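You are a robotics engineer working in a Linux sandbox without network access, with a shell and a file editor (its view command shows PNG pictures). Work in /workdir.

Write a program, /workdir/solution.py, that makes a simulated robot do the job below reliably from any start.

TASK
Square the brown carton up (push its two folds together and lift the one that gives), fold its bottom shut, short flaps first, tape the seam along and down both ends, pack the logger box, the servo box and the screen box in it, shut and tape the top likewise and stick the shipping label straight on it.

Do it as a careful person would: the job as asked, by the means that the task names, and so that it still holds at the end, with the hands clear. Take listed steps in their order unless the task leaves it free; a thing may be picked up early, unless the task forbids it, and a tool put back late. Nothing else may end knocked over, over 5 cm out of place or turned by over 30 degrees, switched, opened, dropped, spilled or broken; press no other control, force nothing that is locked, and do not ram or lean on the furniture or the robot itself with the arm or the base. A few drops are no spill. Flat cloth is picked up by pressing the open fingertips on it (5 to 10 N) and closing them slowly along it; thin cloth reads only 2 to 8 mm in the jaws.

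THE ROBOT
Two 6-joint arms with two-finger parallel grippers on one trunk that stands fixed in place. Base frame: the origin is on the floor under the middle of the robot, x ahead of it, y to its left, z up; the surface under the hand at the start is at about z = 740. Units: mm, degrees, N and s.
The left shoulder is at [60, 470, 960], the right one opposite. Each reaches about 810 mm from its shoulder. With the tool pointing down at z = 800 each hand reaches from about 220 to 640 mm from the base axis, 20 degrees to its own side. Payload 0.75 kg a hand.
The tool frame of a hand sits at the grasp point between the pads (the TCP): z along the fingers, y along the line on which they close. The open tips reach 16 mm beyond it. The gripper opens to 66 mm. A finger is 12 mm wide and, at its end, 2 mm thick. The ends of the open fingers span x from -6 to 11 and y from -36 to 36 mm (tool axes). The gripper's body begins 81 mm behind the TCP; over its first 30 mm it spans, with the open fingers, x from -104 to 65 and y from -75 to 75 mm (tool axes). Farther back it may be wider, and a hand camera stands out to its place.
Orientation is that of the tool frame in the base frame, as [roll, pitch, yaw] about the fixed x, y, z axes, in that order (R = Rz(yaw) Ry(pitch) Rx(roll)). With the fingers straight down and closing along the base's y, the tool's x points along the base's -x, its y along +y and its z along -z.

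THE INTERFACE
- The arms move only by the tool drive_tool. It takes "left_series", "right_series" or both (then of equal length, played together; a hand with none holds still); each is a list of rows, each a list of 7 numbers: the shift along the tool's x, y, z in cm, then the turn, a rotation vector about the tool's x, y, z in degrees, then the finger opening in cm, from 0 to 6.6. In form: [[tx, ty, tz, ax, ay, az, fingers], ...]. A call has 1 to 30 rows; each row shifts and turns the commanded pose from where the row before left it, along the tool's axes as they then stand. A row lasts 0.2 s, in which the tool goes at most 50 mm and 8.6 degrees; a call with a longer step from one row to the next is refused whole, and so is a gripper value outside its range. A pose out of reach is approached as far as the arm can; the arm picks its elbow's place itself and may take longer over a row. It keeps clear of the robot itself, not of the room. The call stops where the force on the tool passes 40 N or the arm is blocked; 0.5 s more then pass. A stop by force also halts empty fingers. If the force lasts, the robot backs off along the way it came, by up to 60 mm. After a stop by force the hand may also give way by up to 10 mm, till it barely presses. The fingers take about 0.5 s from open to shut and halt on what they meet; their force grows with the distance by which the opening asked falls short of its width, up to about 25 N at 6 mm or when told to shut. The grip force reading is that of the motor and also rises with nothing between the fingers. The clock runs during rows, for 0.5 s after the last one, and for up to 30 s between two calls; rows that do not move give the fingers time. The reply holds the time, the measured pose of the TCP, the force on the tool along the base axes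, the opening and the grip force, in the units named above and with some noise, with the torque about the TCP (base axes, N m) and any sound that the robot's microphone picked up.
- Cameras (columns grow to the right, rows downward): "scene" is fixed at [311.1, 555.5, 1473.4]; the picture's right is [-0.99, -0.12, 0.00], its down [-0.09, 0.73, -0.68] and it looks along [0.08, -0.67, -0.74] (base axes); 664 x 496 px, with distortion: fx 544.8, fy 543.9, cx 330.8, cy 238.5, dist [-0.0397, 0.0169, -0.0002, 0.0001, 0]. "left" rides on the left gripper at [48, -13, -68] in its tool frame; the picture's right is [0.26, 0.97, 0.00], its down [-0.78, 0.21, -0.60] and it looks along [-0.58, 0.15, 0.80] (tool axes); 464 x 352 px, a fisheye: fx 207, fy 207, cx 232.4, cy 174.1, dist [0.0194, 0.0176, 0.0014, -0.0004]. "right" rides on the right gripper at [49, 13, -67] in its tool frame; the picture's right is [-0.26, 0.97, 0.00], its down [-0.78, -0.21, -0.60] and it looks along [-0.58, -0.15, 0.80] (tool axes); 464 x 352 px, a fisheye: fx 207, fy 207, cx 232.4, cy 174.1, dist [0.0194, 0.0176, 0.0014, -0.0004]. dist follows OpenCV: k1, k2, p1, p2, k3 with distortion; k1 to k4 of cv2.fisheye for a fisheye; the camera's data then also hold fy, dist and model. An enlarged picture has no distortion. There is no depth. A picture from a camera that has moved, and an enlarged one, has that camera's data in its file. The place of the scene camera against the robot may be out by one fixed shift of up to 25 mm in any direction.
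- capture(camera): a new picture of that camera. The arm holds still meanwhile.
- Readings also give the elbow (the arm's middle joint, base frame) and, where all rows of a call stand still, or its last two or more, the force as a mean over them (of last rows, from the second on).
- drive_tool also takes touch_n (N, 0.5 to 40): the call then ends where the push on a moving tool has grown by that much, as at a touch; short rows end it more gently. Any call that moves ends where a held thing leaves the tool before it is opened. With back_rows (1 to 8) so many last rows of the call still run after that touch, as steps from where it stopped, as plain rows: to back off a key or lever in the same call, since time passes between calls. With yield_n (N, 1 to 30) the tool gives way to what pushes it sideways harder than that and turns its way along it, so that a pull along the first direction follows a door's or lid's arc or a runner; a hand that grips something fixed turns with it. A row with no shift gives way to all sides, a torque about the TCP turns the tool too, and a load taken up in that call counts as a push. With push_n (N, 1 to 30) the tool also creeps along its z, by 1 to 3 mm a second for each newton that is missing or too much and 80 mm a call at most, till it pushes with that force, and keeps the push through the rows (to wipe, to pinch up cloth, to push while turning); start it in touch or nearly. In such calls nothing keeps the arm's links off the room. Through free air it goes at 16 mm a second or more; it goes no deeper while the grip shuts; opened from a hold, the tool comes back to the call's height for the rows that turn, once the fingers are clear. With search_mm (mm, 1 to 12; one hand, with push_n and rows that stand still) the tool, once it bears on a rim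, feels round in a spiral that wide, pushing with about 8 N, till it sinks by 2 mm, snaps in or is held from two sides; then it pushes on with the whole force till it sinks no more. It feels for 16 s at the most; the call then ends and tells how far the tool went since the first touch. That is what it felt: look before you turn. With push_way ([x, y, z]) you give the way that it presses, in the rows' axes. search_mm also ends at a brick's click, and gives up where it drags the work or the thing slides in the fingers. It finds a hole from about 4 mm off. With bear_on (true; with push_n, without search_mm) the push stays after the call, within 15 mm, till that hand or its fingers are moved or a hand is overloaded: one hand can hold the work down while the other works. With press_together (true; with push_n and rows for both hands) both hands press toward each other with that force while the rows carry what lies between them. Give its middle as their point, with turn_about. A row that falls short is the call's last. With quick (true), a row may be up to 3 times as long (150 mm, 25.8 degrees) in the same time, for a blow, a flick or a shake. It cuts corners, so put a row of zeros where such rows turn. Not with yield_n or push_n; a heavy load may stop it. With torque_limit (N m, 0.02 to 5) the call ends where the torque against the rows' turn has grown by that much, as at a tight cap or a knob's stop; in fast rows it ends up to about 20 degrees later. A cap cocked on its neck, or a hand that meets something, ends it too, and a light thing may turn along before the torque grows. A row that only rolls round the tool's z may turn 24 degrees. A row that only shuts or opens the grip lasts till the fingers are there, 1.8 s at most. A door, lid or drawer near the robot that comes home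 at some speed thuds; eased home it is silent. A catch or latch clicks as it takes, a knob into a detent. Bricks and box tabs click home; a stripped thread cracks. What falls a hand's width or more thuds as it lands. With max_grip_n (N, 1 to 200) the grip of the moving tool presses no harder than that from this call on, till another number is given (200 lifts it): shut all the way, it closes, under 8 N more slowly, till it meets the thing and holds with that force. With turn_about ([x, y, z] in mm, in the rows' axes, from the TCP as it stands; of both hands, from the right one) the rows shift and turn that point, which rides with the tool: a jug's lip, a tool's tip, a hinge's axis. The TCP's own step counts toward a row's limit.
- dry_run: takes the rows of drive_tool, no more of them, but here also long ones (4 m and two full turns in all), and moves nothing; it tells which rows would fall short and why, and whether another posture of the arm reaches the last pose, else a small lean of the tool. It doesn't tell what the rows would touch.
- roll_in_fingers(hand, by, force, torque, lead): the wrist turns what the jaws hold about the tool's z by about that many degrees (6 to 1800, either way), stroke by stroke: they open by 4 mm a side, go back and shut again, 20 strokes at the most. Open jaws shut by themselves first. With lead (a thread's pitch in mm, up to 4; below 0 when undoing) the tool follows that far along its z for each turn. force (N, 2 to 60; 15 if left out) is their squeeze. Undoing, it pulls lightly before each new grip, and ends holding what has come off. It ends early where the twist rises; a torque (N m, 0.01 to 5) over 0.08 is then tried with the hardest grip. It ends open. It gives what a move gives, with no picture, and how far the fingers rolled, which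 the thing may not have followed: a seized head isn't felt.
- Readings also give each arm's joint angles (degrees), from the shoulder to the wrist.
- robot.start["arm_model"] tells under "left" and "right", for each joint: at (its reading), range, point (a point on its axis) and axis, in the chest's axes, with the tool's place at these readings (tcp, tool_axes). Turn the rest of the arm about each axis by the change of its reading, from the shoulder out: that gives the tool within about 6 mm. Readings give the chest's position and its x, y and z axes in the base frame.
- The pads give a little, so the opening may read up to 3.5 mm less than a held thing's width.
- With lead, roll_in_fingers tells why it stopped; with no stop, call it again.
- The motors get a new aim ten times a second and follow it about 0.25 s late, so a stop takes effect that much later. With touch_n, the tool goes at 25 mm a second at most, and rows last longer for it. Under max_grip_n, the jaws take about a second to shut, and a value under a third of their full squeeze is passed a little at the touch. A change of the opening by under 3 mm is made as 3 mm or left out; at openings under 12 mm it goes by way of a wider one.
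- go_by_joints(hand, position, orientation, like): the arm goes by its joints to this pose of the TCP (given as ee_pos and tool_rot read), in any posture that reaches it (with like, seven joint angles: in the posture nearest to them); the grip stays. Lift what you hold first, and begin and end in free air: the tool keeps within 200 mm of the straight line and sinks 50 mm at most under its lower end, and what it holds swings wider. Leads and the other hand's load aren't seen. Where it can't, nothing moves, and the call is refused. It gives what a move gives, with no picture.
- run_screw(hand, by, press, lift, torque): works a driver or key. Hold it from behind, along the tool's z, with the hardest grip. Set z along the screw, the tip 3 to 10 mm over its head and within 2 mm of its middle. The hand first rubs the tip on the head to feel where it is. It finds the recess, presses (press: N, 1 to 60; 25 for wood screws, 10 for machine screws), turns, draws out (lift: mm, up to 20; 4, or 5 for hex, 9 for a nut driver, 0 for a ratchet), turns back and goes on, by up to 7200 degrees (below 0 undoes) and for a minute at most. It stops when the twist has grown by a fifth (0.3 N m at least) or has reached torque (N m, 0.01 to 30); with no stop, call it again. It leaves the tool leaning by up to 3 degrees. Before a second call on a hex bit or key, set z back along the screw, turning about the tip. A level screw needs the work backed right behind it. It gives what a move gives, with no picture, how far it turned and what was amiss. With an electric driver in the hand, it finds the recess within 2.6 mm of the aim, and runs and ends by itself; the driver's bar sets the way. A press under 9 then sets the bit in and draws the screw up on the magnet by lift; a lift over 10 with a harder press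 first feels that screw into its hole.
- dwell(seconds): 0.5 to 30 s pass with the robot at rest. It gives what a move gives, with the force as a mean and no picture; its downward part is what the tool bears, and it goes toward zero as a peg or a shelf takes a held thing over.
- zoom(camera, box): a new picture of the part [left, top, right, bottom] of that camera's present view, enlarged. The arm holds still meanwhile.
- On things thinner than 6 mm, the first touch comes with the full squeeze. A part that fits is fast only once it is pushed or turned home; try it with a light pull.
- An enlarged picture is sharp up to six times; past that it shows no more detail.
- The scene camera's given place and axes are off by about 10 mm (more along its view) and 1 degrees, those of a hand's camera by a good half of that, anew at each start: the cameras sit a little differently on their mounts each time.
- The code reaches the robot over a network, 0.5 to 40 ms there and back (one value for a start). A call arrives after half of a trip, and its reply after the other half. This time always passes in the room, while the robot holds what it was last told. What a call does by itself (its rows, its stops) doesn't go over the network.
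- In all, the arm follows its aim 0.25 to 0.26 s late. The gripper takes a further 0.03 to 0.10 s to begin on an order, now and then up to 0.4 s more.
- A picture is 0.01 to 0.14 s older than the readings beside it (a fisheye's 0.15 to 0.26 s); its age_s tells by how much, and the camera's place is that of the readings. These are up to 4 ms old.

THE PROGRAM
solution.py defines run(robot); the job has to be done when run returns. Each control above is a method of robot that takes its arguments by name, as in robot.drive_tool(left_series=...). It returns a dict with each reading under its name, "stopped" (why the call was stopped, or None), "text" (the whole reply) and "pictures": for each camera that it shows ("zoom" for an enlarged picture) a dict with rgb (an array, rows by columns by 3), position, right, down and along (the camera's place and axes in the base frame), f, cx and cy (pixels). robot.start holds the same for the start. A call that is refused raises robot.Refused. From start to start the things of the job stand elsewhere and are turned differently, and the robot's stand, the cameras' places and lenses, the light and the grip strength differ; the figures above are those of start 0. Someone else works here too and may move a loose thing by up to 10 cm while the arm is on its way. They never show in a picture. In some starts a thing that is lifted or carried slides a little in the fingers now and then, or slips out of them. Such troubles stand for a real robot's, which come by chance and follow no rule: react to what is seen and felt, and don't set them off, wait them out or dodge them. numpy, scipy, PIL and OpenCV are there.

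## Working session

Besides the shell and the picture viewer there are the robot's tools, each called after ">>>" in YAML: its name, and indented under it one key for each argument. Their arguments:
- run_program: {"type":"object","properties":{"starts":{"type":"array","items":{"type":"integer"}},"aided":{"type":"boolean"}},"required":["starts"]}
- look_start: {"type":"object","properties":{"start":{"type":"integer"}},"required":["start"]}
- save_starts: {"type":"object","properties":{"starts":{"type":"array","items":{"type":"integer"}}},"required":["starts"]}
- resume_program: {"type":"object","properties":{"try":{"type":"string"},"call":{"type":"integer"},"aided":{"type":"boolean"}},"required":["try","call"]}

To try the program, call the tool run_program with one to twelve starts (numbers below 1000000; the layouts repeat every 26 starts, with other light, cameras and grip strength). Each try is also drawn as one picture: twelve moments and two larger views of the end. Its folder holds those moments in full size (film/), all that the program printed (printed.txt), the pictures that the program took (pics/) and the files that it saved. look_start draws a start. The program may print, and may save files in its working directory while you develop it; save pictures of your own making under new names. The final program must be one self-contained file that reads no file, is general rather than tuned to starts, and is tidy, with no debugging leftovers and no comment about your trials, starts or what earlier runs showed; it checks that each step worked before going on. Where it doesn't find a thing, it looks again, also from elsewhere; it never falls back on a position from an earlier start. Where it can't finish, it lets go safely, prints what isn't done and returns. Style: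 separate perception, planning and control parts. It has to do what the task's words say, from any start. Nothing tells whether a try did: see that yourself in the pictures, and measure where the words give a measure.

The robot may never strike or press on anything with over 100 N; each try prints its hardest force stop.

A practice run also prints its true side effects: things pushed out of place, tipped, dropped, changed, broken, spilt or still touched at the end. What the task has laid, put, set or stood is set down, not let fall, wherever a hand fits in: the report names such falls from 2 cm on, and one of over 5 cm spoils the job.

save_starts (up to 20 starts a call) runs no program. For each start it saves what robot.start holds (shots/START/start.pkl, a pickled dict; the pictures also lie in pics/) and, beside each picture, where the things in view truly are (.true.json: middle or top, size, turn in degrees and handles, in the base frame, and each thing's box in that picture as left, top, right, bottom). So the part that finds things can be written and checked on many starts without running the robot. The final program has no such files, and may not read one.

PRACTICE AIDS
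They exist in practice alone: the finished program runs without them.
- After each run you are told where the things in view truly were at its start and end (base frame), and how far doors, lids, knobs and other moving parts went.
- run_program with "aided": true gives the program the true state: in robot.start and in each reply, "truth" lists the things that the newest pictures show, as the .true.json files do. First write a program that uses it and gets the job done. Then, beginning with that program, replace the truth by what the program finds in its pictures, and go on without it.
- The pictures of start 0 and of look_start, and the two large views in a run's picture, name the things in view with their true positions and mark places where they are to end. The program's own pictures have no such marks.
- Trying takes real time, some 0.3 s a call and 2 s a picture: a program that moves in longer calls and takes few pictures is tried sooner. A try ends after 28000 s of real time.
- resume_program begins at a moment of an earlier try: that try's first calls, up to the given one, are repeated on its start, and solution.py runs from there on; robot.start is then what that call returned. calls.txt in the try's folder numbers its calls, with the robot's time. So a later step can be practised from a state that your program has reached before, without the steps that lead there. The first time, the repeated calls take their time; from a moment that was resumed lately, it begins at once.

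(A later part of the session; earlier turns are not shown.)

```bash
cd /workdir && ls && ls dev && cat dev/core.py
```

```text
dev
mont.py
pics
runs
shots
solution.py
start0
tmp
__pycache__
base.py
bot.py
c1.py
c2.py
c3.py
core.py
dbg.py
fit.py
hist.py
id.py
id2.py
id3.py
ortho.py
ov.py
shapes.py
"""geometry, kinematics, low-level control"""
import numpy as np
from scipy.spatial.transform import Rotation

SIDES = ('left', 'right')
X, Y, Z = np.eye(3)
TABLE = 740.0


def vec(*a):
    return np.array(a, float)


def unit(v):
    return np.asarray(v, float) / np.linalg.norm(v)


def norm(v):
    return float(np.linalg.norm(v))


def sind(a):
    return np.sin(np.radians(a))


def cosd(a):
    return np.cos(np.radians(a))


def atand(y, x):
    return np.degrees(np.arctan2(y, x))


def wrap(a, period=360):
    return (a + period / 2) % period - period / 2


def cross(a, b):
    return np.array([a[1] * b[2] - a[2] * b[1], a[2] * b[0] - a[0] * b[2], a[0] * b[1] - a[1] * b[0]])


def turn(v):
    """Rotation matrix of a rotation vector in degrees."""
    a = norm(v)
    if a < 1e-9:
        return np.eye(3)
    x, y, z = v / a
    k = np.array([[0, -z, y], [z, 0, -x], [-y, x, 0]])
    return np.eye(3) + sind(a) * k + (1 - cosd(a)) * k @ k


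def rotvec(R):
    return Rotation.from_matrix(R).as_rotvec(degrees=True)


def axes(z, x=None, y=None):
    """Right-handed axes with this z, and x or y as near to the given one as can be."""
    z = unit(z)
    y = unit(cross(z, x)) if y is None else unit(y - z * (y @ z))
    return np.c_[cross(y, z), y, z]


class Pose:
    def __init__(self, p=(0, 0, 0), R=np.eye(3)):
        self.p, self.R = np.array(p, float), R

    def __matmul__(self, other):
        return Pose(self.at(other.p), self.R @ other.R)

    def __add__(self, shift):
        return Pose(self.p + shift, self.R)

    def __sub__(self, shift):
        return Pose(self.p - shift, self.R)

    def inv(self):
        return Pose(-self.p @ self.R, self.R.T)

    def at(self, *point):
        return np.array(point if len(point) == 3 else point[0], float) @ self.R.T + self.p

    def local(self, point):
        return (point - self.p) @ self.R

    def nudged(self, d):
        return Pose(self.p + d[:3], turn(d[3:]) @ self.R)

    def minus(self, other):
        return np.r_[self.p - other.p, rotvec(self.R @ other.R.T)]

    def turned(self, v, about):
        R = turn(v)
        return Pose(about + R @ (self.p - about), R @ self.R)

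    def toward(self, other, share):
        return self.nudged(other.minus(self) * share)


UPPER, FORE, HAND = np.hypot(300, 60), 300.0, 199.7
LIMITS = np.array([[-175, -104, 2, -175, -105, -175], [175, 70, 178, 175, 126, 175]], float)
TOOL_AXES = np.array([[0, 0, 1], [0, 1, 0], [-1, 0, 0.]])
SIGN = {'left': 1, 'right': -1}


def shoulder(side):
    return vec(60, 470 * SIGN[side], 960)


def chain(side, q):
    """Tool pose, and a point and the direction of each joint's axis."""
    s, S = SIGN[side], shoulder(side)
    upper = turn(-s * q[0] * Z) @ turn(q[1] * Y)
    elbow = S + upper @ vec(60, 0, 300)
    fore = upper @ turn((q[2] - 90) * Y)
    wrist = elbow + fore[:, 0] * FORE
    hand = fore @ turn(-s * q[3] * X) @ turn(q[4] * Y)
    tool = Pose(wrist + hand[:, 0] * HAND, hand @ turn(-s * q[5] * X) @ TOOL_AXES)
    return (tool, np.array([S, S, elbow, wrist, wrist, wrist]),
            np.array([-s * Z, upper[:, 1], upper[:, 1], -s * fore[:, 0], hand[:, 1], -s * hand[:, 0]]))


def fk(side, q):
    return chain(side, q)[0]


def ik(side, pose, near=None, margin=0, by_bend=False):
    """Joint angles for a pose (the wrist's posture nearest to near), or None."""
    s = SIGN[side]
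    w = pose.p - pose.R[:, 2] * HAND - shoulder(side)
    d = norm(w)
    if not 60 < d < UPPER + FORE - 1:
        return None
    azimuth, rise = atand(w[1], w[0]), atand(w[2], np.hypot(w[0], w[1]))
    upper = rise + np.degrees(np.arccos((UPPER ** 2 + d * d - FORE ** 2) / (2 * UPPER * d)))
    fore = rise - np.degrees(np.arccos((FORE ** 2 + d * d - UPPER ** 2) / (2 * FORE * d)))
    q2 = atand(300, 60) - upper
    T = (turn(azimuth * Z) @ turn(-fore * Y)).T @ pose.R
    z, found = T[:, 2], []
    for flip in (1, -1):
        bend = flip * np.degrees(np.arccos(np.clip(z[0], -1, 1)))
        roll = atand(flip * z[1], -flip * z[2])
        rest = (turn(roll * X) @ turn(bend * Y)).T @ T
        found.append(vec(-s * azimuth, q2, 90 - fore - q2, -s * roll, bend, -s * atand(rest[2, 1], rest[1, 1])))
    q = found[0] if near is None else min(found, key=lambda q: np.abs(wrap(q - near))[[4] if by_bend else [3, 4, 5]].sum())
    if margin is None or (np.all(q > LIMITS[0] + margin) and np.all(q < LIMITS[1] - margin)):
        return q
    return None


def weight_torques(side, q, load=(0, Z)):
    tool, points, dirs = chain(side, q)
    S, elbow, wrist = points[1:4]
    parts = [(.8, (S + elbow) / 2, 1), (.8, elbow + (wrist - elbow) * .61, 2), (.85, tool.at(0, 0, -107), 5),
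             (load[0], tool.at(load[1]), 5)]
    tau = np.zeros(6)
    for mass, centre, last in parts:
        arm = (centre - points) / 1000
        tau[:last + 1] += (9.81 * mass * (dirs[:, 1] * arm[:, 0] - dirs[:, 0] * arm[:, 1]))[:last + 1]
    return tau


def posture(side, poses, now=None):
    """(room to the joints' ends in degrees, first joint angles) of the wrist posture that suits a path best."""
    found = []
    for near in (vec(0, 0, 0, 0, 90, 0), vec(0, 0, 0, 0, -90, 0)) if now is None else (now,):
        room, path = 60, []
        for pose in poses:
            q = ik(side, pose, path[-1] if path else near, None, by_bend=not path and now is None)
            if q is None:
                room = -360
                break
            step = np.abs(q - path[-1]).max() if path else 0
            room = min(room, *(q - LIMITS[0]), *(LIMITS[1] - q), 2 * (q[2] - 20), 90 - step)
            path.append(q)
        found.append((room - .02 * np.abs([q[3:] for q in path] or 0).mean(), path[0] if path else None))
    return max(found, key=lambda f: f[0])


SAG, GIVE = vec(0, .137, .125, .68, .32, .3), vec(.73, .17, .15, .62, .31, 3)
DRAG, DRAG_LOAD = vec(.13, .2, .5, .2, .3, .2), vec(0, .09, 0, 0, 0, 0)


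class Failed(Exception):
    pass


class Arm:
    """What is known of one arm. Poses are true ones: the readings corrected by the joints' offsets."""

    def __init__(self, side, reading):
        self.side = side
        self.offset = np.zeros(6)
        self.fix = np.zeros(6)
        self.lead = np.zeros(6)
        self.load = (0, Z)
        self.push = (np.zeros(3), 16 * Z)
        self.grip = 66.0
        self.read(reading)
        self.goal = self.pose
        self.aim = self.q
        self.sent = self.reading

    def read(self, r):
        s = self.side
        self.reading = Pose(r[s + '_ee_pos'], Rotation.from_euler('xyz', r[s + '_tool_rot'], degrees=True).as_matrix())
        joints = np.delete(np.array(r[s + '_joint angles'], float), 2)
        q = ik(s, self.reading, joints, None)
        self.q = joints if q is None or np.abs(q - joints).max() > 3 else q
        self.force = np.array(r[s + '_contact_force'], float)
        self.moment = np.array(r[s + '_moment'], float)
        self.gap, self.squeeze = r[s + '_finger_gap'], r[s + '_grasp_force']

    @property
    def pose(self):
        return fk(self.side, self.q + self.offset)

    @property
    def error(self):
        return self.pose.minus(self.goal)

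    def command(self, goal, near, lead, posture=False):
        """Joint target, friction lead and the pose to command so that the tool truly comes to goal."""
        q = ik(self.side, goal.nudged(self.fix), near, None)
        if q is None:
            raise Failed(f'the {self.side} hand cannot reach {goal.p.round()}')
        q = q - self.offset
        tau = weight_torques(self.side, q, self.load)
        drag = DRAG + DRAG_LOAD * np.abs(tau)
        lead = np.zeros(6) if lead is None else np.clip(lead + 8 * (q - near), -drag, drag)
        tool, points, dirs = chain(self.side, q)
        force, point = self.push
        press = np.cross(dirs, tool.at(point) - points) @ force / 1000
        return q, lead, fk(self.side, q - SAG * tau + GIVE * press + lead)


class Control:
    def __init__(self, robot):
        self.robot = robot
        self.arms = {s: Arm(s, robot.start) for s in SIDES}
        self.reply = robot.start

    def __getitem__(self, side):
        return self.arms[side]

    def call(self, name, **args):
        reply = getattr(self.robot, name)(**args)
        if 'left_ee_pos' in reply:
            self.reply = reply
            for arm in self.arms.values():
                arm.read(reply)
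        return reply

    def done(self):
        pass

    def jump(self, side, goal, near=None):
        """Go by the joints, through free air."""
        arm = self[side]
        arm.fix = np.zeros(6)
        q = ik(side, goal, near)
        if q is None:
            raise Failed(f'the {side} hand cannot reach {goal.p.round()}')
        q, _, sent = arm.command(goal, q, None)
        reply = self.call('go_by_joints', hand=side, position=sent.p.tolist(), like=np.insert(q, 2, 0).tolist(),
                          orientation=Rotation.from_matrix(sent.R).as_euler('xyz', degrees=True).tolist())
        arm.goal, arm.aim, arm.sent, arm.lead = goal, q, sent, np.zeros(6)
        if reply['stopped']:
            arm.goal, arm.aim, arm.sent = arm.pose, arm.q, arm.reading
        self.done()
        return not reply['stopped']

    def move(self, paths, speed=150, spin=30, grip={}, wait=0, relax=True, **options):
        """Move the hands together through their lists of poses; False if the robot stopped on the way."""
        paths = {s: p if isinstance(p, list) else [p] for s, p in paths.items()}
        goals = {s: [self[s].goal] for s in paths}
        for i in range(max(map(len, paths.values()))):
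            ends = {s: p[min(i, len(p) - 1)] or goals[s][-1] for s, p in paths.items()}
            steps = [ends[s].minus(goals[s][-1]) for s in paths]
            n = int(np.ceil(max(max(norm(d[:3]) / speed, norm(d[3:]) / spin, .01) for d in steps) * 5 - 1e-6))
            for s in paths:
                goals[s] += [goals[s][-1].toward(ends[s], (k + 1) / n) for k in range(n)]
        plan = {}
        for s in paths:
            arm = self[s]
            arm.grip = grip.get(s, arm.grip)
            plan[s] = [(arm.goal, arm.aim, arm.lead, arm.sent)]
            for goal in goals[s][1:] + goals[s][-1:] * (wait + relax):
                plan[s].append((goal, *arm.command(goal, *plan[s][-1][1:3])))
            if relax:
                plan[s].append((goals[s][-1], *arm.command(goals[s][-1], plan[s][-1][1], None)))
        count = len(plan[s]) - 1
        for first in range(0, count, 30):
            part = {s: plan[s][first:first + 31] for s in plan}
            series = {s + '_series': [[*(a[3].local(b[3].p) / 10).tolist(), *rotvec(a[3].R.T @ b[3].R).tolist(), self[s].grip / 10]
                                      for a, b in zip(rows, rows[1:])] for s, rows in part.items()}
            stopped = self.call('drive_tool', **series, **options)['stopped']
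            for s, rows in part.items():
                arm = self[s]
                arm.goal, arm.aim, arm.lead, arm.sent = rows[-1]
                if stopped:
                    arm.goal, arm.aim, arm.lead, arm.sent = min(rows, key=lambda r: norm(r[3].minus(arm.reading)))
                    if f'({s} hand)' in stopped or len(part) == 1:
                        arm.goal, arm.aim, arm.lead, arm.sent = arm.pose, arm.q, np.zeros(6), arm.reading
            self.done()
            if stopped:
                return False
        return True

    def trim(self, *sides, tol=1.2, free=(), tries=3):
        """Correct what is left between the hands and their goals, but for the free directions."""
        for _ in range(tries):
            off = []
            for s in sides:
                e = self[s].error
                for d in free:
                    e[:3] -= d * (e[:3] @ d)
                if norm(e[:3]) > tol or norm(e[3:]) > max(1, tol / 2):
                    self[s].fix = np.clip(self[s].fix - .8 * np.clip(e, -10, 10), -25, 25)
                    off.append(s)
            if not off or not self.move({s: None for s in off}):
                break

    def follow(self, paths, gain=.7, most=30, **options):
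        """Go through the poses one by one against a load, making up for what the arms give way."""
        for poses in zip(*paths.values()):
            if not self.move(dict(zip(paths, poses)), relax=False, **options):
                return False
            for s in paths:
                self[s].fix[:3] = np.clip(self[s].fix[:3] - gain * self[s].error[:3], -most, most)
        return True
```

```bash
cd /workdir && cat dev/dbg.py && cat solution.py && cat dev/shapes.py && ls runs | tail -30
```

```text
import pickle,glob,os
from core import *
from base import Cam
np.set_printoptions(precision=1, suppress=True, linewidth=220)
CAL={0:dict(left=vec(-.34,-.56,.92,1.23,-.91,-4.4),right=vec(-.1,-.19,.09,-.15,.94,4.3))}
def f0(a): return '['+' '.join(f'{x:.0f}' for x in a)+']'
def f1(a): return '['+' '.join(f'{x:.1f}' for x in a)+']'
class Dev(Control):
    def __init__(s,robot,st=None):
        super().__init__(robot); s.n=0; s.mem={}; s.truth={}
        if st in CAL:
            for h in SIDES: s[h].offset=CAL[st][h]; s[h].goal=s[h].pose
        if robot.start.get('clock',1)>0:
            best=1e9
            for f in sorted(glob.glob('/workdir/runs/*/st2.pkl'),key=os.path.getmtime)[-40:]:
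                with open(f,'rb') as fh:
                    while True:
                        try: e=pickle.load(fh)
                        except Exception: break
                        d=abs(e['clock']-s.reply['clock'])+np.abs(e['pos']-s.key()).sum()*.1
                        if d<=best: best=d; t=e
            print('resumed; match',round(best,2),'call',t['n'])
            s.arms,s.mem,s.n,s.truth=t['arms'],t['mem'],t['n'],t['truth']
        for a in s.arms.values():
            if not hasattr(a,'push'): a.push=(np.zeros(3),16*Z)
        s.upd(robot.start)
    def key(s): return np.r_[s.reply['left_ee_pos'],s.reply['right_ee_pos']]
    def upd(s,r):
        for t in r.get('truth',[]) or []: s.truth[t['name']]=t
    def call(s,name,**k):
        s.n+=1; r=super().call(name,**k); s.upd(r)
        if r.get('stopped'): print(f'[{s.n}] STOP',r['stopped'][:110])
        for l in r['text'].split('\n'):
            if any(w in l for w in('sound','heard','microph','short')): print(f'[{s.n}] >>',l[:200])
        return r
    def done(s):
        with open('st2.pkl','ab') as f: pickle.dump(dict(clock=s.reply['clock'],pos=s.key(),arms=s.arms,mem=s.mem,n=s.n,truth=s.truth),f)
    def cap(s,c):
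        r=s.call('capture',camera=c); s.done(); return Cam(r['pictures'][c])
    def zoom(s,c,box):
        r=s.call('zoom',camera=c,box=[int(b) for b in box]); s.done(); return Cam(r['pictures']['zoom'])
    def zoomat(s,cam,c,P,half):
        u=cam.proj(P)[0]; H,W=cam.rgb.shape[:2]; hx=half; hy=half*.75
        u=np.clip(u,[hx,hy],[W-hx,H-hy])
        return s.zoom(c,[u[0]-hx,u[1]-hy,u[0]+hx,u[1]+hy])
    def T(s,n): return s.truth[n]
    def now(s,n): return s.truth.get('brown carton '+n,{}).get('now',np.nan)
    def show(s,tag='',hs=SIDES):
        print(f'[{s.n}] {tag}',*[f'| {h[0].upper()} {f0(s[h].pose.p)} e{f0(s[h].error)} F{f0(s[h].force)} g{s[h].gap:.0f}' for h in hs])
    def carton(s):
        t=s.truth; c=t.get('brown carton',{}); bw=t.get('brown carton back wall',{}).get('centre',[]); g=lambda n:f'{s.now(n):.0f}'
        print(f"     C {f0(c.get('centre',[]))} y{c.get('yaw')} t{c.get('tilt')} bw{f0(bw)} ang {g('left wall')}/{g('right wall')} bot(f,r,b,l)",*[g(w+' bottom flap') for w in('front','right','back','left')],' top',*[g(w+' top flap') for w in('front','right','back','left')])
    def gun(s,tag=''):
        t=s.truth['red tape gun']; P=s['right'].pose
        print(f"     gun {tag} c{f0(t['centre'])} y{t['yaw']} t{t['tilt']} in hand: c{f0(P.local(vec(*t['centre'])))} h{f0(P.local(vec(*t['handles'][0])))}")
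    def box(s,cam='scene'):
        from shapes import carton_slabs,WALLS
        r=s.call('capture',camera=cam); s.done(); T={t['name']:t for t in r['truth']}
        nm=[('brown carton' if (w,p)==('front','wall') else f'brown carton {w} {p}') for w in WALLS for p in('wall','bottom flap','top flap')]
        th=[T[n]['now'] if 'back' not in n else 180-T[n]['now'] for n in nm[3::3] if n in T][0]
        fl=[T.get(n,{}).get('now',0) for n in nm[1::3]+nm[2::3]]
        S=carton_slabs(th,fl); A=np.array([x[0].p for x,n in zip(S,nm) if n in T]); B=np.array([T[n]['centre'] for n in nm if n in T])
        Rm=Rotation.align_vectors(B-B.mean(0),A-A.mean(0))[0].as_matrix(); P=Pose(B.mean(0)-Rm@A.mean(0),Rm)
        print(f"     box {f0(P.p)} u{np.round(Rm[:,0],2).tolist()} v{np.round(Rm[:,1],2).tolist()} th{th:.0f} bot(f,r,b,l)",*[f"{T[n]['now']:.0f}" if n in T else '-' for n in nm[1::3]],'top',*[f"{T[n]['now']:.0f}" if n in T else '-' for n in nm[2::3]],f'res {np.abs(P.at(A)-B).max():.1f}')
        return P
def tip(p,Rm): return Pose(p-Rm[:,2]*16,Rm)
import sys; sys.path.insert(0,'/workdir/dev')
from dbg import *
def run(robot):
    c=Dev(robot,0); L,R=c['left'],c['right']
    B=c.box(); u,v,w=B.R.T
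    top=B.at(0,-41.7,0); side=w   # first long flap: the far one
    def pegs(h,phi,psi):
        n=SIGN[h]*u; e=np.interp(phi,[0,90],[10,32]); z=n*cosd(e)-Z*sind(e)
        low=top-n*111.75+(Z*cosd(phi)+n*sind(phi))*52+(Z*sind(phi)-n*cosd(phi))*np.interp(phi,[0,90],[3,6])
        up_w=76.75-46*sind(psi)+7*cosd(psi); dz=46*cosd(psi)+7*sind(psi)+3.8-4
        y=side*np.sqrt(69**2-(dz/cosd(32))**2)+(Z*cosd(e)+n*sind(e))*dz/cosd(32)
        low=low+side*(up_w-y@side)
        Rm=axes(z,y=y)
        if Rm[2,0]>0: Rm=axes(z,y=-y)
        return tip(low+y/2,Rm)
    path=[(p,-9) for p in (-18,0,10,20,32,44,56,68,80,88,94)]+[(94,p) for p in (0,10,20,30,42,54,66,78,88)]
    for h in SIDES: print(posture(h,[pegs(h,*p) for p in path],c[h].q))
    c.move({h:pegs(h,*path[0]) for h in SIDES},grip=dict(left=66,right=66)); c.trim(*SIDES); c.cap('scene')
    nw=lambda:f"{c.now('left bottom flap')}/{c.now('right bottom flap')} long {c.now('front bottom flap')}/{c.now('back bottom flap')} {c.now('left wall')} {f0(c.T('brown carton back wall')['centre'])}"
    for p in path[1:]:
        ok=c.follow({h:[pegs(h,*p)] for h in SIDES},speed=60); print(p,nw(),f0(L.force),f0(R.force),f0(L.fix[:3]),f0(R.fix[:3]))
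        if not ok or max(L.force[2],R.force[2])>25: break
        if p in((94,-9),(94,42)): c.cap('scene')
    c.box()
    for h in SIDES: c[h].fix[:]=0
    c.move({h:[c[h].goal+Z*50+side*10,c[h].goal+Z*60+SIGN[h]*Y*80] for h in SIDES},speed=60); c.box()
"""models of the things"""
from core import *

BOARD, FLAP = 3.5, 75.0
WALLS = ('front', 'right', 'back', 'left')


def carton_slabs(skew=90., flaps=np.zeros(8)):
    """(pose, half size) of each wall, its bottom flap and its top flap; x runs along the carton, y to its top."""
    d = vec(cosd(skew), 0, sind(skew)) * 75
    hinges = [-110 * X - d, 110 * X - d, 110 * X + d, -110 * X + d]
    slabs = []
    for i in range(4):
        a, b = hinges[i], hinges[(i + 1) % 4]
        along = unit(b - a)
        inward = cross(along, Y)
        length, height = norm(b - a) / 2, (45.5, 41.7)[i % 2]
        middle = (a + b - inward * BOARD) / 2
        slabs.append((Pose(middle, np.c_[along, Y, inward]), vec(length, height, BOARD / 2)))
        for end, fold in ((-Y, flaps[i]), (Y, flaps[i + 4])):
            out = end * cosd(fold) + inward * sind(fold)
            slabs.append((Pose(middle + end * height + out * FLAP / 2, np.c_[along, out, cross(along, out)]),
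                          vec(length - BOARD, FLAP / 2, BOARD / 2)))
    return slabs
012_start0
013_start0
013_start15
014_start0
015_start0
015_start20
015_start7
016_start0
017_start0
018_start0
019_start0
020_start0
021_start0
022_start0
023_start0
024_start0
025_start0
026_start0
027_start0
028_start0
029_start0
030_start0
031_start0
032_start0
033_start0
034_start0
035_start0
036_start0
037_start0
038_start0
```

```bash
cd /workdir && cat runs/036_start0/solution.py 2>/dev/null | head -80; ls runs/036_start0 runs/038_start0; cat runs/038_start0/printed.txt; cat runs/036_start0/printed.txt
```

```text
import sys; sys.path.insert(0,'/workdir/dev')
from dbg import *
def run(robot):
    c=Dev(robot,0); L,R=c['left'],c['right']
    c.move(dict(right=R.goal+vec(0,-100,200),left=L.goal+Z*60))
    B=c.box(); u,v,w=B.R.T
    t=unit(Z-Y)
    def hold(B,gap,tau=8): return {h:B@tip(vec(-SIGN[h]*(113.5+gap+6*sind(tau)),0,25),axes(SIGN[h]*X*cosd(tau)-t*sind(tau),x=-t)) for h in SIDES}
    up=B+Z*80; end=Pose((320,0,740+120.5+35),np.c_[-Y,-Z,X])
    P=[up]+[up.toward(end,k/8) for k in range(1,9)]
    for h in SIDES:
        m,q=posture(h,[hold(p,0)[h] for p in [B]+P]); print(h,m,q); c.jump(h,hold(B,25)[h]+Z*90,q)
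    c.move(hold(B,12),grip=dict(left=66,right=66)); c.trim(*SIDES); c.move(hold(B,0),speed=30)
    for h in SIDES: c[h].push=(SIGN[h]*u*10,16*Z)
    c.move(hold(B,0),speed=30); c.show(f'clamped')
    c.move({h:[hold(p,0)[h] for p in P] for h in SIDES},speed=100,spin=30); c.show('up'); c.box()
    end=end-Z*35
    c.move(hold(end,0),speed=50); c.show('down'); c.box()
    for h in SIDES: c[h].push=(0*u,16*Z)
    c.move(hold(end,0),speed=50); c.move(hold(end,30),speed=80); B=c.box(); u,v,w=B.R.T
    def arc(H,n):
        def at(phi):
            r=np.interp(phi,[0,90,135],[62,62,50]); d=Z*cosd(phi)+n*sind(phi); o=Z*sind(phi)-n*cosd(phi); a=np.interp(phi,[0,45,90,135],[82,50,42,28])
            return tip(H+d*r+o*np.interp(phi,[45,90],[2.5,6]),axes(-Z*cosd(a)+n*sind(a),x=-n))
        return at
    A=dict(left=arc(B.at(-111.75,-41.7,0),u),right=arc(B.at(111.75,-41.7,0),-u))
    for h in SIDES: print(posture(h,[A[h](p) for p in range(-20,140,20)],c[h].q))
    c.move({h:A[h](-15) for h in SIDES},grip=dict(left=56,right=56)); c.trim(*SIDES); c.cap('scene')
    nw=lambda:f"{c.now('left bottom flap')}/{c.now('right bottom flap')}"
    for p in range(0,146,9):
        ok=c.follow({h:[A[h](p)] for h in SIDES},speed=60); print(p,nw(),c.now('left wall'),f0(L.force),f0(R.force),f0(L.fix[:3]),f0(R.fix[:3]))
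        if not ok or max(L.force[2],R.force[2])>22: break
    c.box()
    for h in SIDES: c[h].fix[:]=0
    c.move({h:[A[h](q) for q in range(p,50,-15)] for h in SIDES},speed=60)
    c.move({h:c[h].goal+Z*70+SIGN[h]*Y*50 for h in SIDES}); c.box()
runs/036_start0:
calls.txt
film
film.png
pics
printed.txt
solution.py
st2.pkl

runs/038_start0:
calls.txt
film
film.png
pics
printed.txt
solution.py
st2.pkl
resumed; match 0.19 call 86
     box [326 -2 861] u[0.01, -1.0, 0.0] v[0.0, -0.0, -1.0] th90 bot(f,r,b,l) - -0 0 0 top 1 -0 1 0 res 0.6
(np.float64(36.79929559860972), array([ 21.9,  17.2, 118.4, -80.7, -67.1,  -4.5]))
(np.float64(35.36315453835737), array([ 21.1,  18.1, 116.8, -82.7, -68.6,  -3.5]))
(0, -9) 0.0/0.2 long 0.1/0.0 89.8 [403 -1 861] [-8 6 2] [-9 -6 2] [-0 -0 1] [-1 0 2]
(10, -9) 4.9/5.5 long 0.1/0.0 89.7 [407 0 862] [0 2 -8] [-0 -3 -9] [-3 -3 1] [-3 3 1]
(20, -9) 12.5/14.1 long 0.1/0.0 89.6 [407 0 862] [0 6 -8] [-1 -4 -4] [-6 -7 1] [-6 6 -1]
(32, -9) 28.2/29.6 long 0.1/0.0 89.7 [408 0 862] [-9 12 1] [-8 -10 5] [-10 -9 1] [-9 8 -2]
(44, -9) 42.7/45.7 long 0.1/0.0 88.5 [405 -1 863] [-7 11 1] [-8 -10 5] [-11 -10 1] [-12 9 -1]
(56, -9) 56.7/57.4 long 0.1/0.0 88.8 [404 -1 861] [-7 11 2] [-6 -11 5] [-11 -10 0] [-13 9 -1]
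(68, -9) 66.9/70.8 long 0.1/0.0 88.8 [404 -1 861] [-8 11 3] [-6 -11 3] [-11 -9 -1] [-14 10 -1]
(80, -9) 79.9/81.5 long 0.1/0.4 88.6 [403 -1 861] [-6 6 4] [-6 -8 5] [-6 -4 -3] [-8 4 -3]
(88, -9) 85.9/87.8 long 0.1/1.4 88.6 [404 -1 861] [-7 5 4] [-8 -5 5] [-2 0 -5] [-3 -1 -4]
(94, -9) 94.1/93.9 long 0.1/2.4 88.6 [405 -1 861] [-7 2 4] [-8 -2 6] [3 4 -6] [2 -5 -6]
(94, 0) 93.3/94.9 long 0.1/4.2 88.4 [404 -1 861] [9 -10 -1] [9 12 0] [4 5 -7] [4 -6 -7]
(94, 10) 92.7/95.3 long 0.1/4.9 88.3 [402 -2 861] [11 -9 0] [12 10 -0] [2 4 -8] [1 -6 -8]
(94, 20) 93.3/96.1 long 0.1/4.5 88.1 [395 -3 861] [10 -8 0] [12 8 0] [-1 2 -9] [-2 -4 -8]
(94, 30) 94.9/97.0 long 0.1/1.8 87.8 [384 -3 861] [10 -8 -0] [11 8 0] [-3 0 -9] [-5 -2 -8]
(94, 42) 97.7/98.5 long 0.1/1.4 87.4 [375 -4 861] [11 -6 -0] [10 6 1] [-6 -1 -8] [-8 1 -7]
(94, 54) 98.3/100.2 long 0.1/1.4 87.9 [366 -4 861] [9 -6 -1] [11 6 -1] [-6 -1 -7] [-9 2 -6]
(94, 66) 98.6/100.4 long 0.1/1.3 88.2 [355 -4 861] [9 -5 -2] [11 7 -1] [-6 -1 -6] [-6 1 -5]
(94, 78) 98.1/99.2 long 0.1/1.3 88.0 [356 -4 861] [8 -6 -1] [9 6 -2] [-3 0 -6] [-4 0 -4]
(94, 88) 97.5/96.9 long 0.1/1.3 88.1 [356 -4 861] [7 -8 1] [2 4 4] [-2 1 -6] [-2 -1 -6]
     box [279 -2 861] u[0.01, -1.0, -0.0] v[0.01, 0.0, -1.0] th88 bot(f,r,b,l) 0 97 1 98 top - 0 -1 0 res 0.8
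     box [283 -2 861] u[0.01, -1.0, 0.0] v[0.0, -0.0, -1.0] th88 bot(f,r,b,l) 0 57 1 57 top - 0 1 0 res 1.0
resumed; match 0.05 call 71
     box [345 2 819] u[-0.08, -1.0, 0.0] v[1.0, -0.08, -0.0] th93 bot(f,r,b,l) - -0 0 0 top - -0 0 0 res 1.1
left 26.55903472349108 [ 25.8  39.6 124.3 -65.2 -77.3 -30.6]
right 25.823303157737122 [ 31.4  37.6 132.8 -49.8 -78.  -37.9]
[79] clamped | L [353 131 842] e[-1 -0 -3 0 0 -0] F[7 6 -8] g66 | R [333 -127 845] e[-1 1 -0 0 0 0] F[1 -7 -3] g66
[80] up | L [343 130 895] e[-3 -0 -2 0 0 -1] F[-4 10 1] g66 | R [347 -129 896] e[0 1 -1 0 0 -0] F[-2 -8 -0] g66
     box [326 0 897] u[0.01, -1.0, 0.02] v[0.0, -0.02, -1.0] th90 bot(f,r,b,l) - -0 0 0 top 1 -0 0 0 res 1.0
[82] down | L [343 130 862] e[-3 -1 0 -0 0 -0] F[-3 9 1] g66 | R [348 -130 863] e[1 0 1 0 -0 -0] F[0 -9 -4] g66
     box [326 -0 863] u[0.01, -1.0, 0.02] v[0.0, -0.02, -1.0] th90 bot(f,r,b,l) - -0 0 0 top 1 -0 0 0 res 1.0
     box [326 -2 861] u[0.01, -1.0, 0.0] v[0.0, -0.0, -1.0] th90 bot(f,r,b,l) - -0 0 0 top 1 -0 0 0 res 0.7
(np.float64(30.30035880457762), array([ 25.2,  12.4, 134. , -72.3, -69.1,  32.2]))
(np.float64(31.064716824604247), array([ 23.7,  13.2, 132.5, -75.2, -70.6,  33.4]))
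0 0.3/0.4 89.9 [-6 5 3] [-6 -3 3] [-1 -0 1] [-1 0 1]
9 7.5/7.6 90.0 [-1 2 -8] [-0 -3 -7] [-2 -2 1] [-3 1 1]
18 16.5/15.3 90.3 [-0 5 -6] [-1 -5 -6] [-4 -4 -1] [-6 4 1]
27 27.4/26.5 90.3 [-1 5 -4] [-0 -5 -6] [-5 -3 -2] [-6 4 0]
36 35.9/36.6 90.3 [-5 10 3] [-6 -10 -0] [-6 -4 -3] [-6 5 -1]
45 46.7/47.0 90.3 [-5 10 3] [-6 -10 1] [-6 -4 -2] [-7 5 -0]
54 55.7/56.6 90.3 [-4 10 2] [-6 -11 3] [-6 -4 -2] [-7 5 -0]
63 63.8/65.8 90.3 [-5 10 2] [-6 -12 2] [-7 -5 -2] [-7 5 -0]
72 74.1/75.6 90.3 [-5 9 3] [-6 -11 3] [-7 -4 -2] [-7 4 -1]
81 82.5/83.8 90.3 [-6 10 4] [-6 -10 3] [-7 -4 -2] [-7 4 -2]
90 91.4/92.1 90.3 [-7 10 3] [-7 -11 5] [-6 -2 -2] [-7 3 -3]
99 94.1/94.6 90.2 [-4 6 6] [-6 -10 10] [-7 0 -7] [-8 -1 -9]
108 100.4/101.4 90.2 [2 3 16] [-2 -6 21] [-9 2 -14] [-11 -3 -17]
117 105.7/107.2 90.1 [3 1 24] [-0 -3 29] [-11 4 -23] [-14 -6 -28]
     box [332 -1 861] u[0.01, -1.0, -0.0] v[-0.0, 0.0, -1.0] th90 bot(f,r,b,l) -4 107 9 106 top - -0 9 0 res 1.0
     box [322 -1 861] u[0.01, -1.0, 0.0] v[0.0, -0.0, -1.0] th90 bot(f,r,b,l) -1 54 1 54 top - -0 2 0 res 0.8
```

View /workdir/start0/pics/000_scene.png

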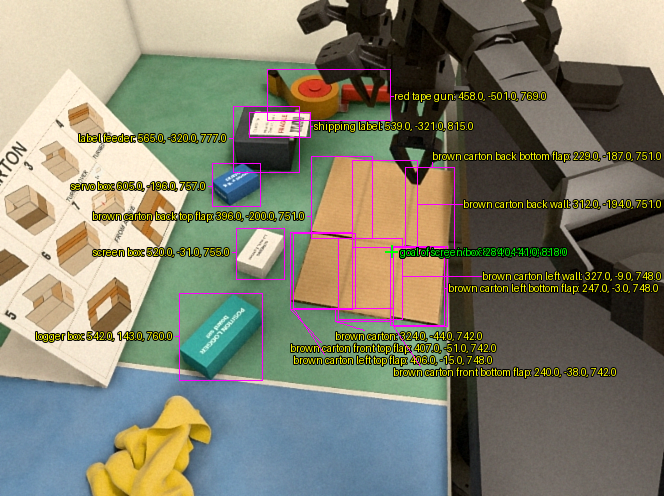

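```bash
cd /workdir && ls runs/038_start0/film runs/038_start0/pics && cat mont.py && python3 -c "
from PIL import Image
import glob
for f in sorted(glob.glob('runs/038_start0/film/*'))[:3]: print(f, Image.open(f).size)"
```

```text
runs/038_start0/film:
00_76s.png
01_82s.png
02_88s.png
03_100s.png
04_101s.png
05_107s.png
06_108s.png
07_114s.png
08_116s.png
09_124s.png
10_127s.png
11_127s.png

runs/038_start0/pics:
107_scene.json
107_scene.png
108_scene.json
108_scene.png
114_scene.json
114_scene.png
126_scene.json
126_scene.png
132_scene.json
132_scene.png
137_scene.json
137_scene.png
139_scene.json
139_scene.png
import sys
from PIL import Image, ImageDraw
# usage: mont.py out cols width files...
out,cols,w=sys.argv[1],int(sys.argv[2]),int(sys.argv[3]); fs=sys.argv[4:]
ims=[Image.open(f).convert('RGB') for f in fs]
ims=[im.resize((w,int(im.height*w/im.width)),Image.LANCZOS) for im in ims]
h=max(im.height for im in ims)
W=Image.new('RGB',(w*cols,h*((len(ims)+cols-1)//cols)))
for k,im in enumerate(ims):
    ImageDraw.Draw(im).text((4,4),fs[k].split('/')[-1],fill=(255,0,255))
    W.paste(im,(k%cols*w,k//cols*h))
W.save(out)
runs/038_start0/film/00_76s.png (640, 400)
runs/038_start0/film/01_82s.png (640, 400)
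runs/038_start0/film/02_88s.png (640, 400)
```

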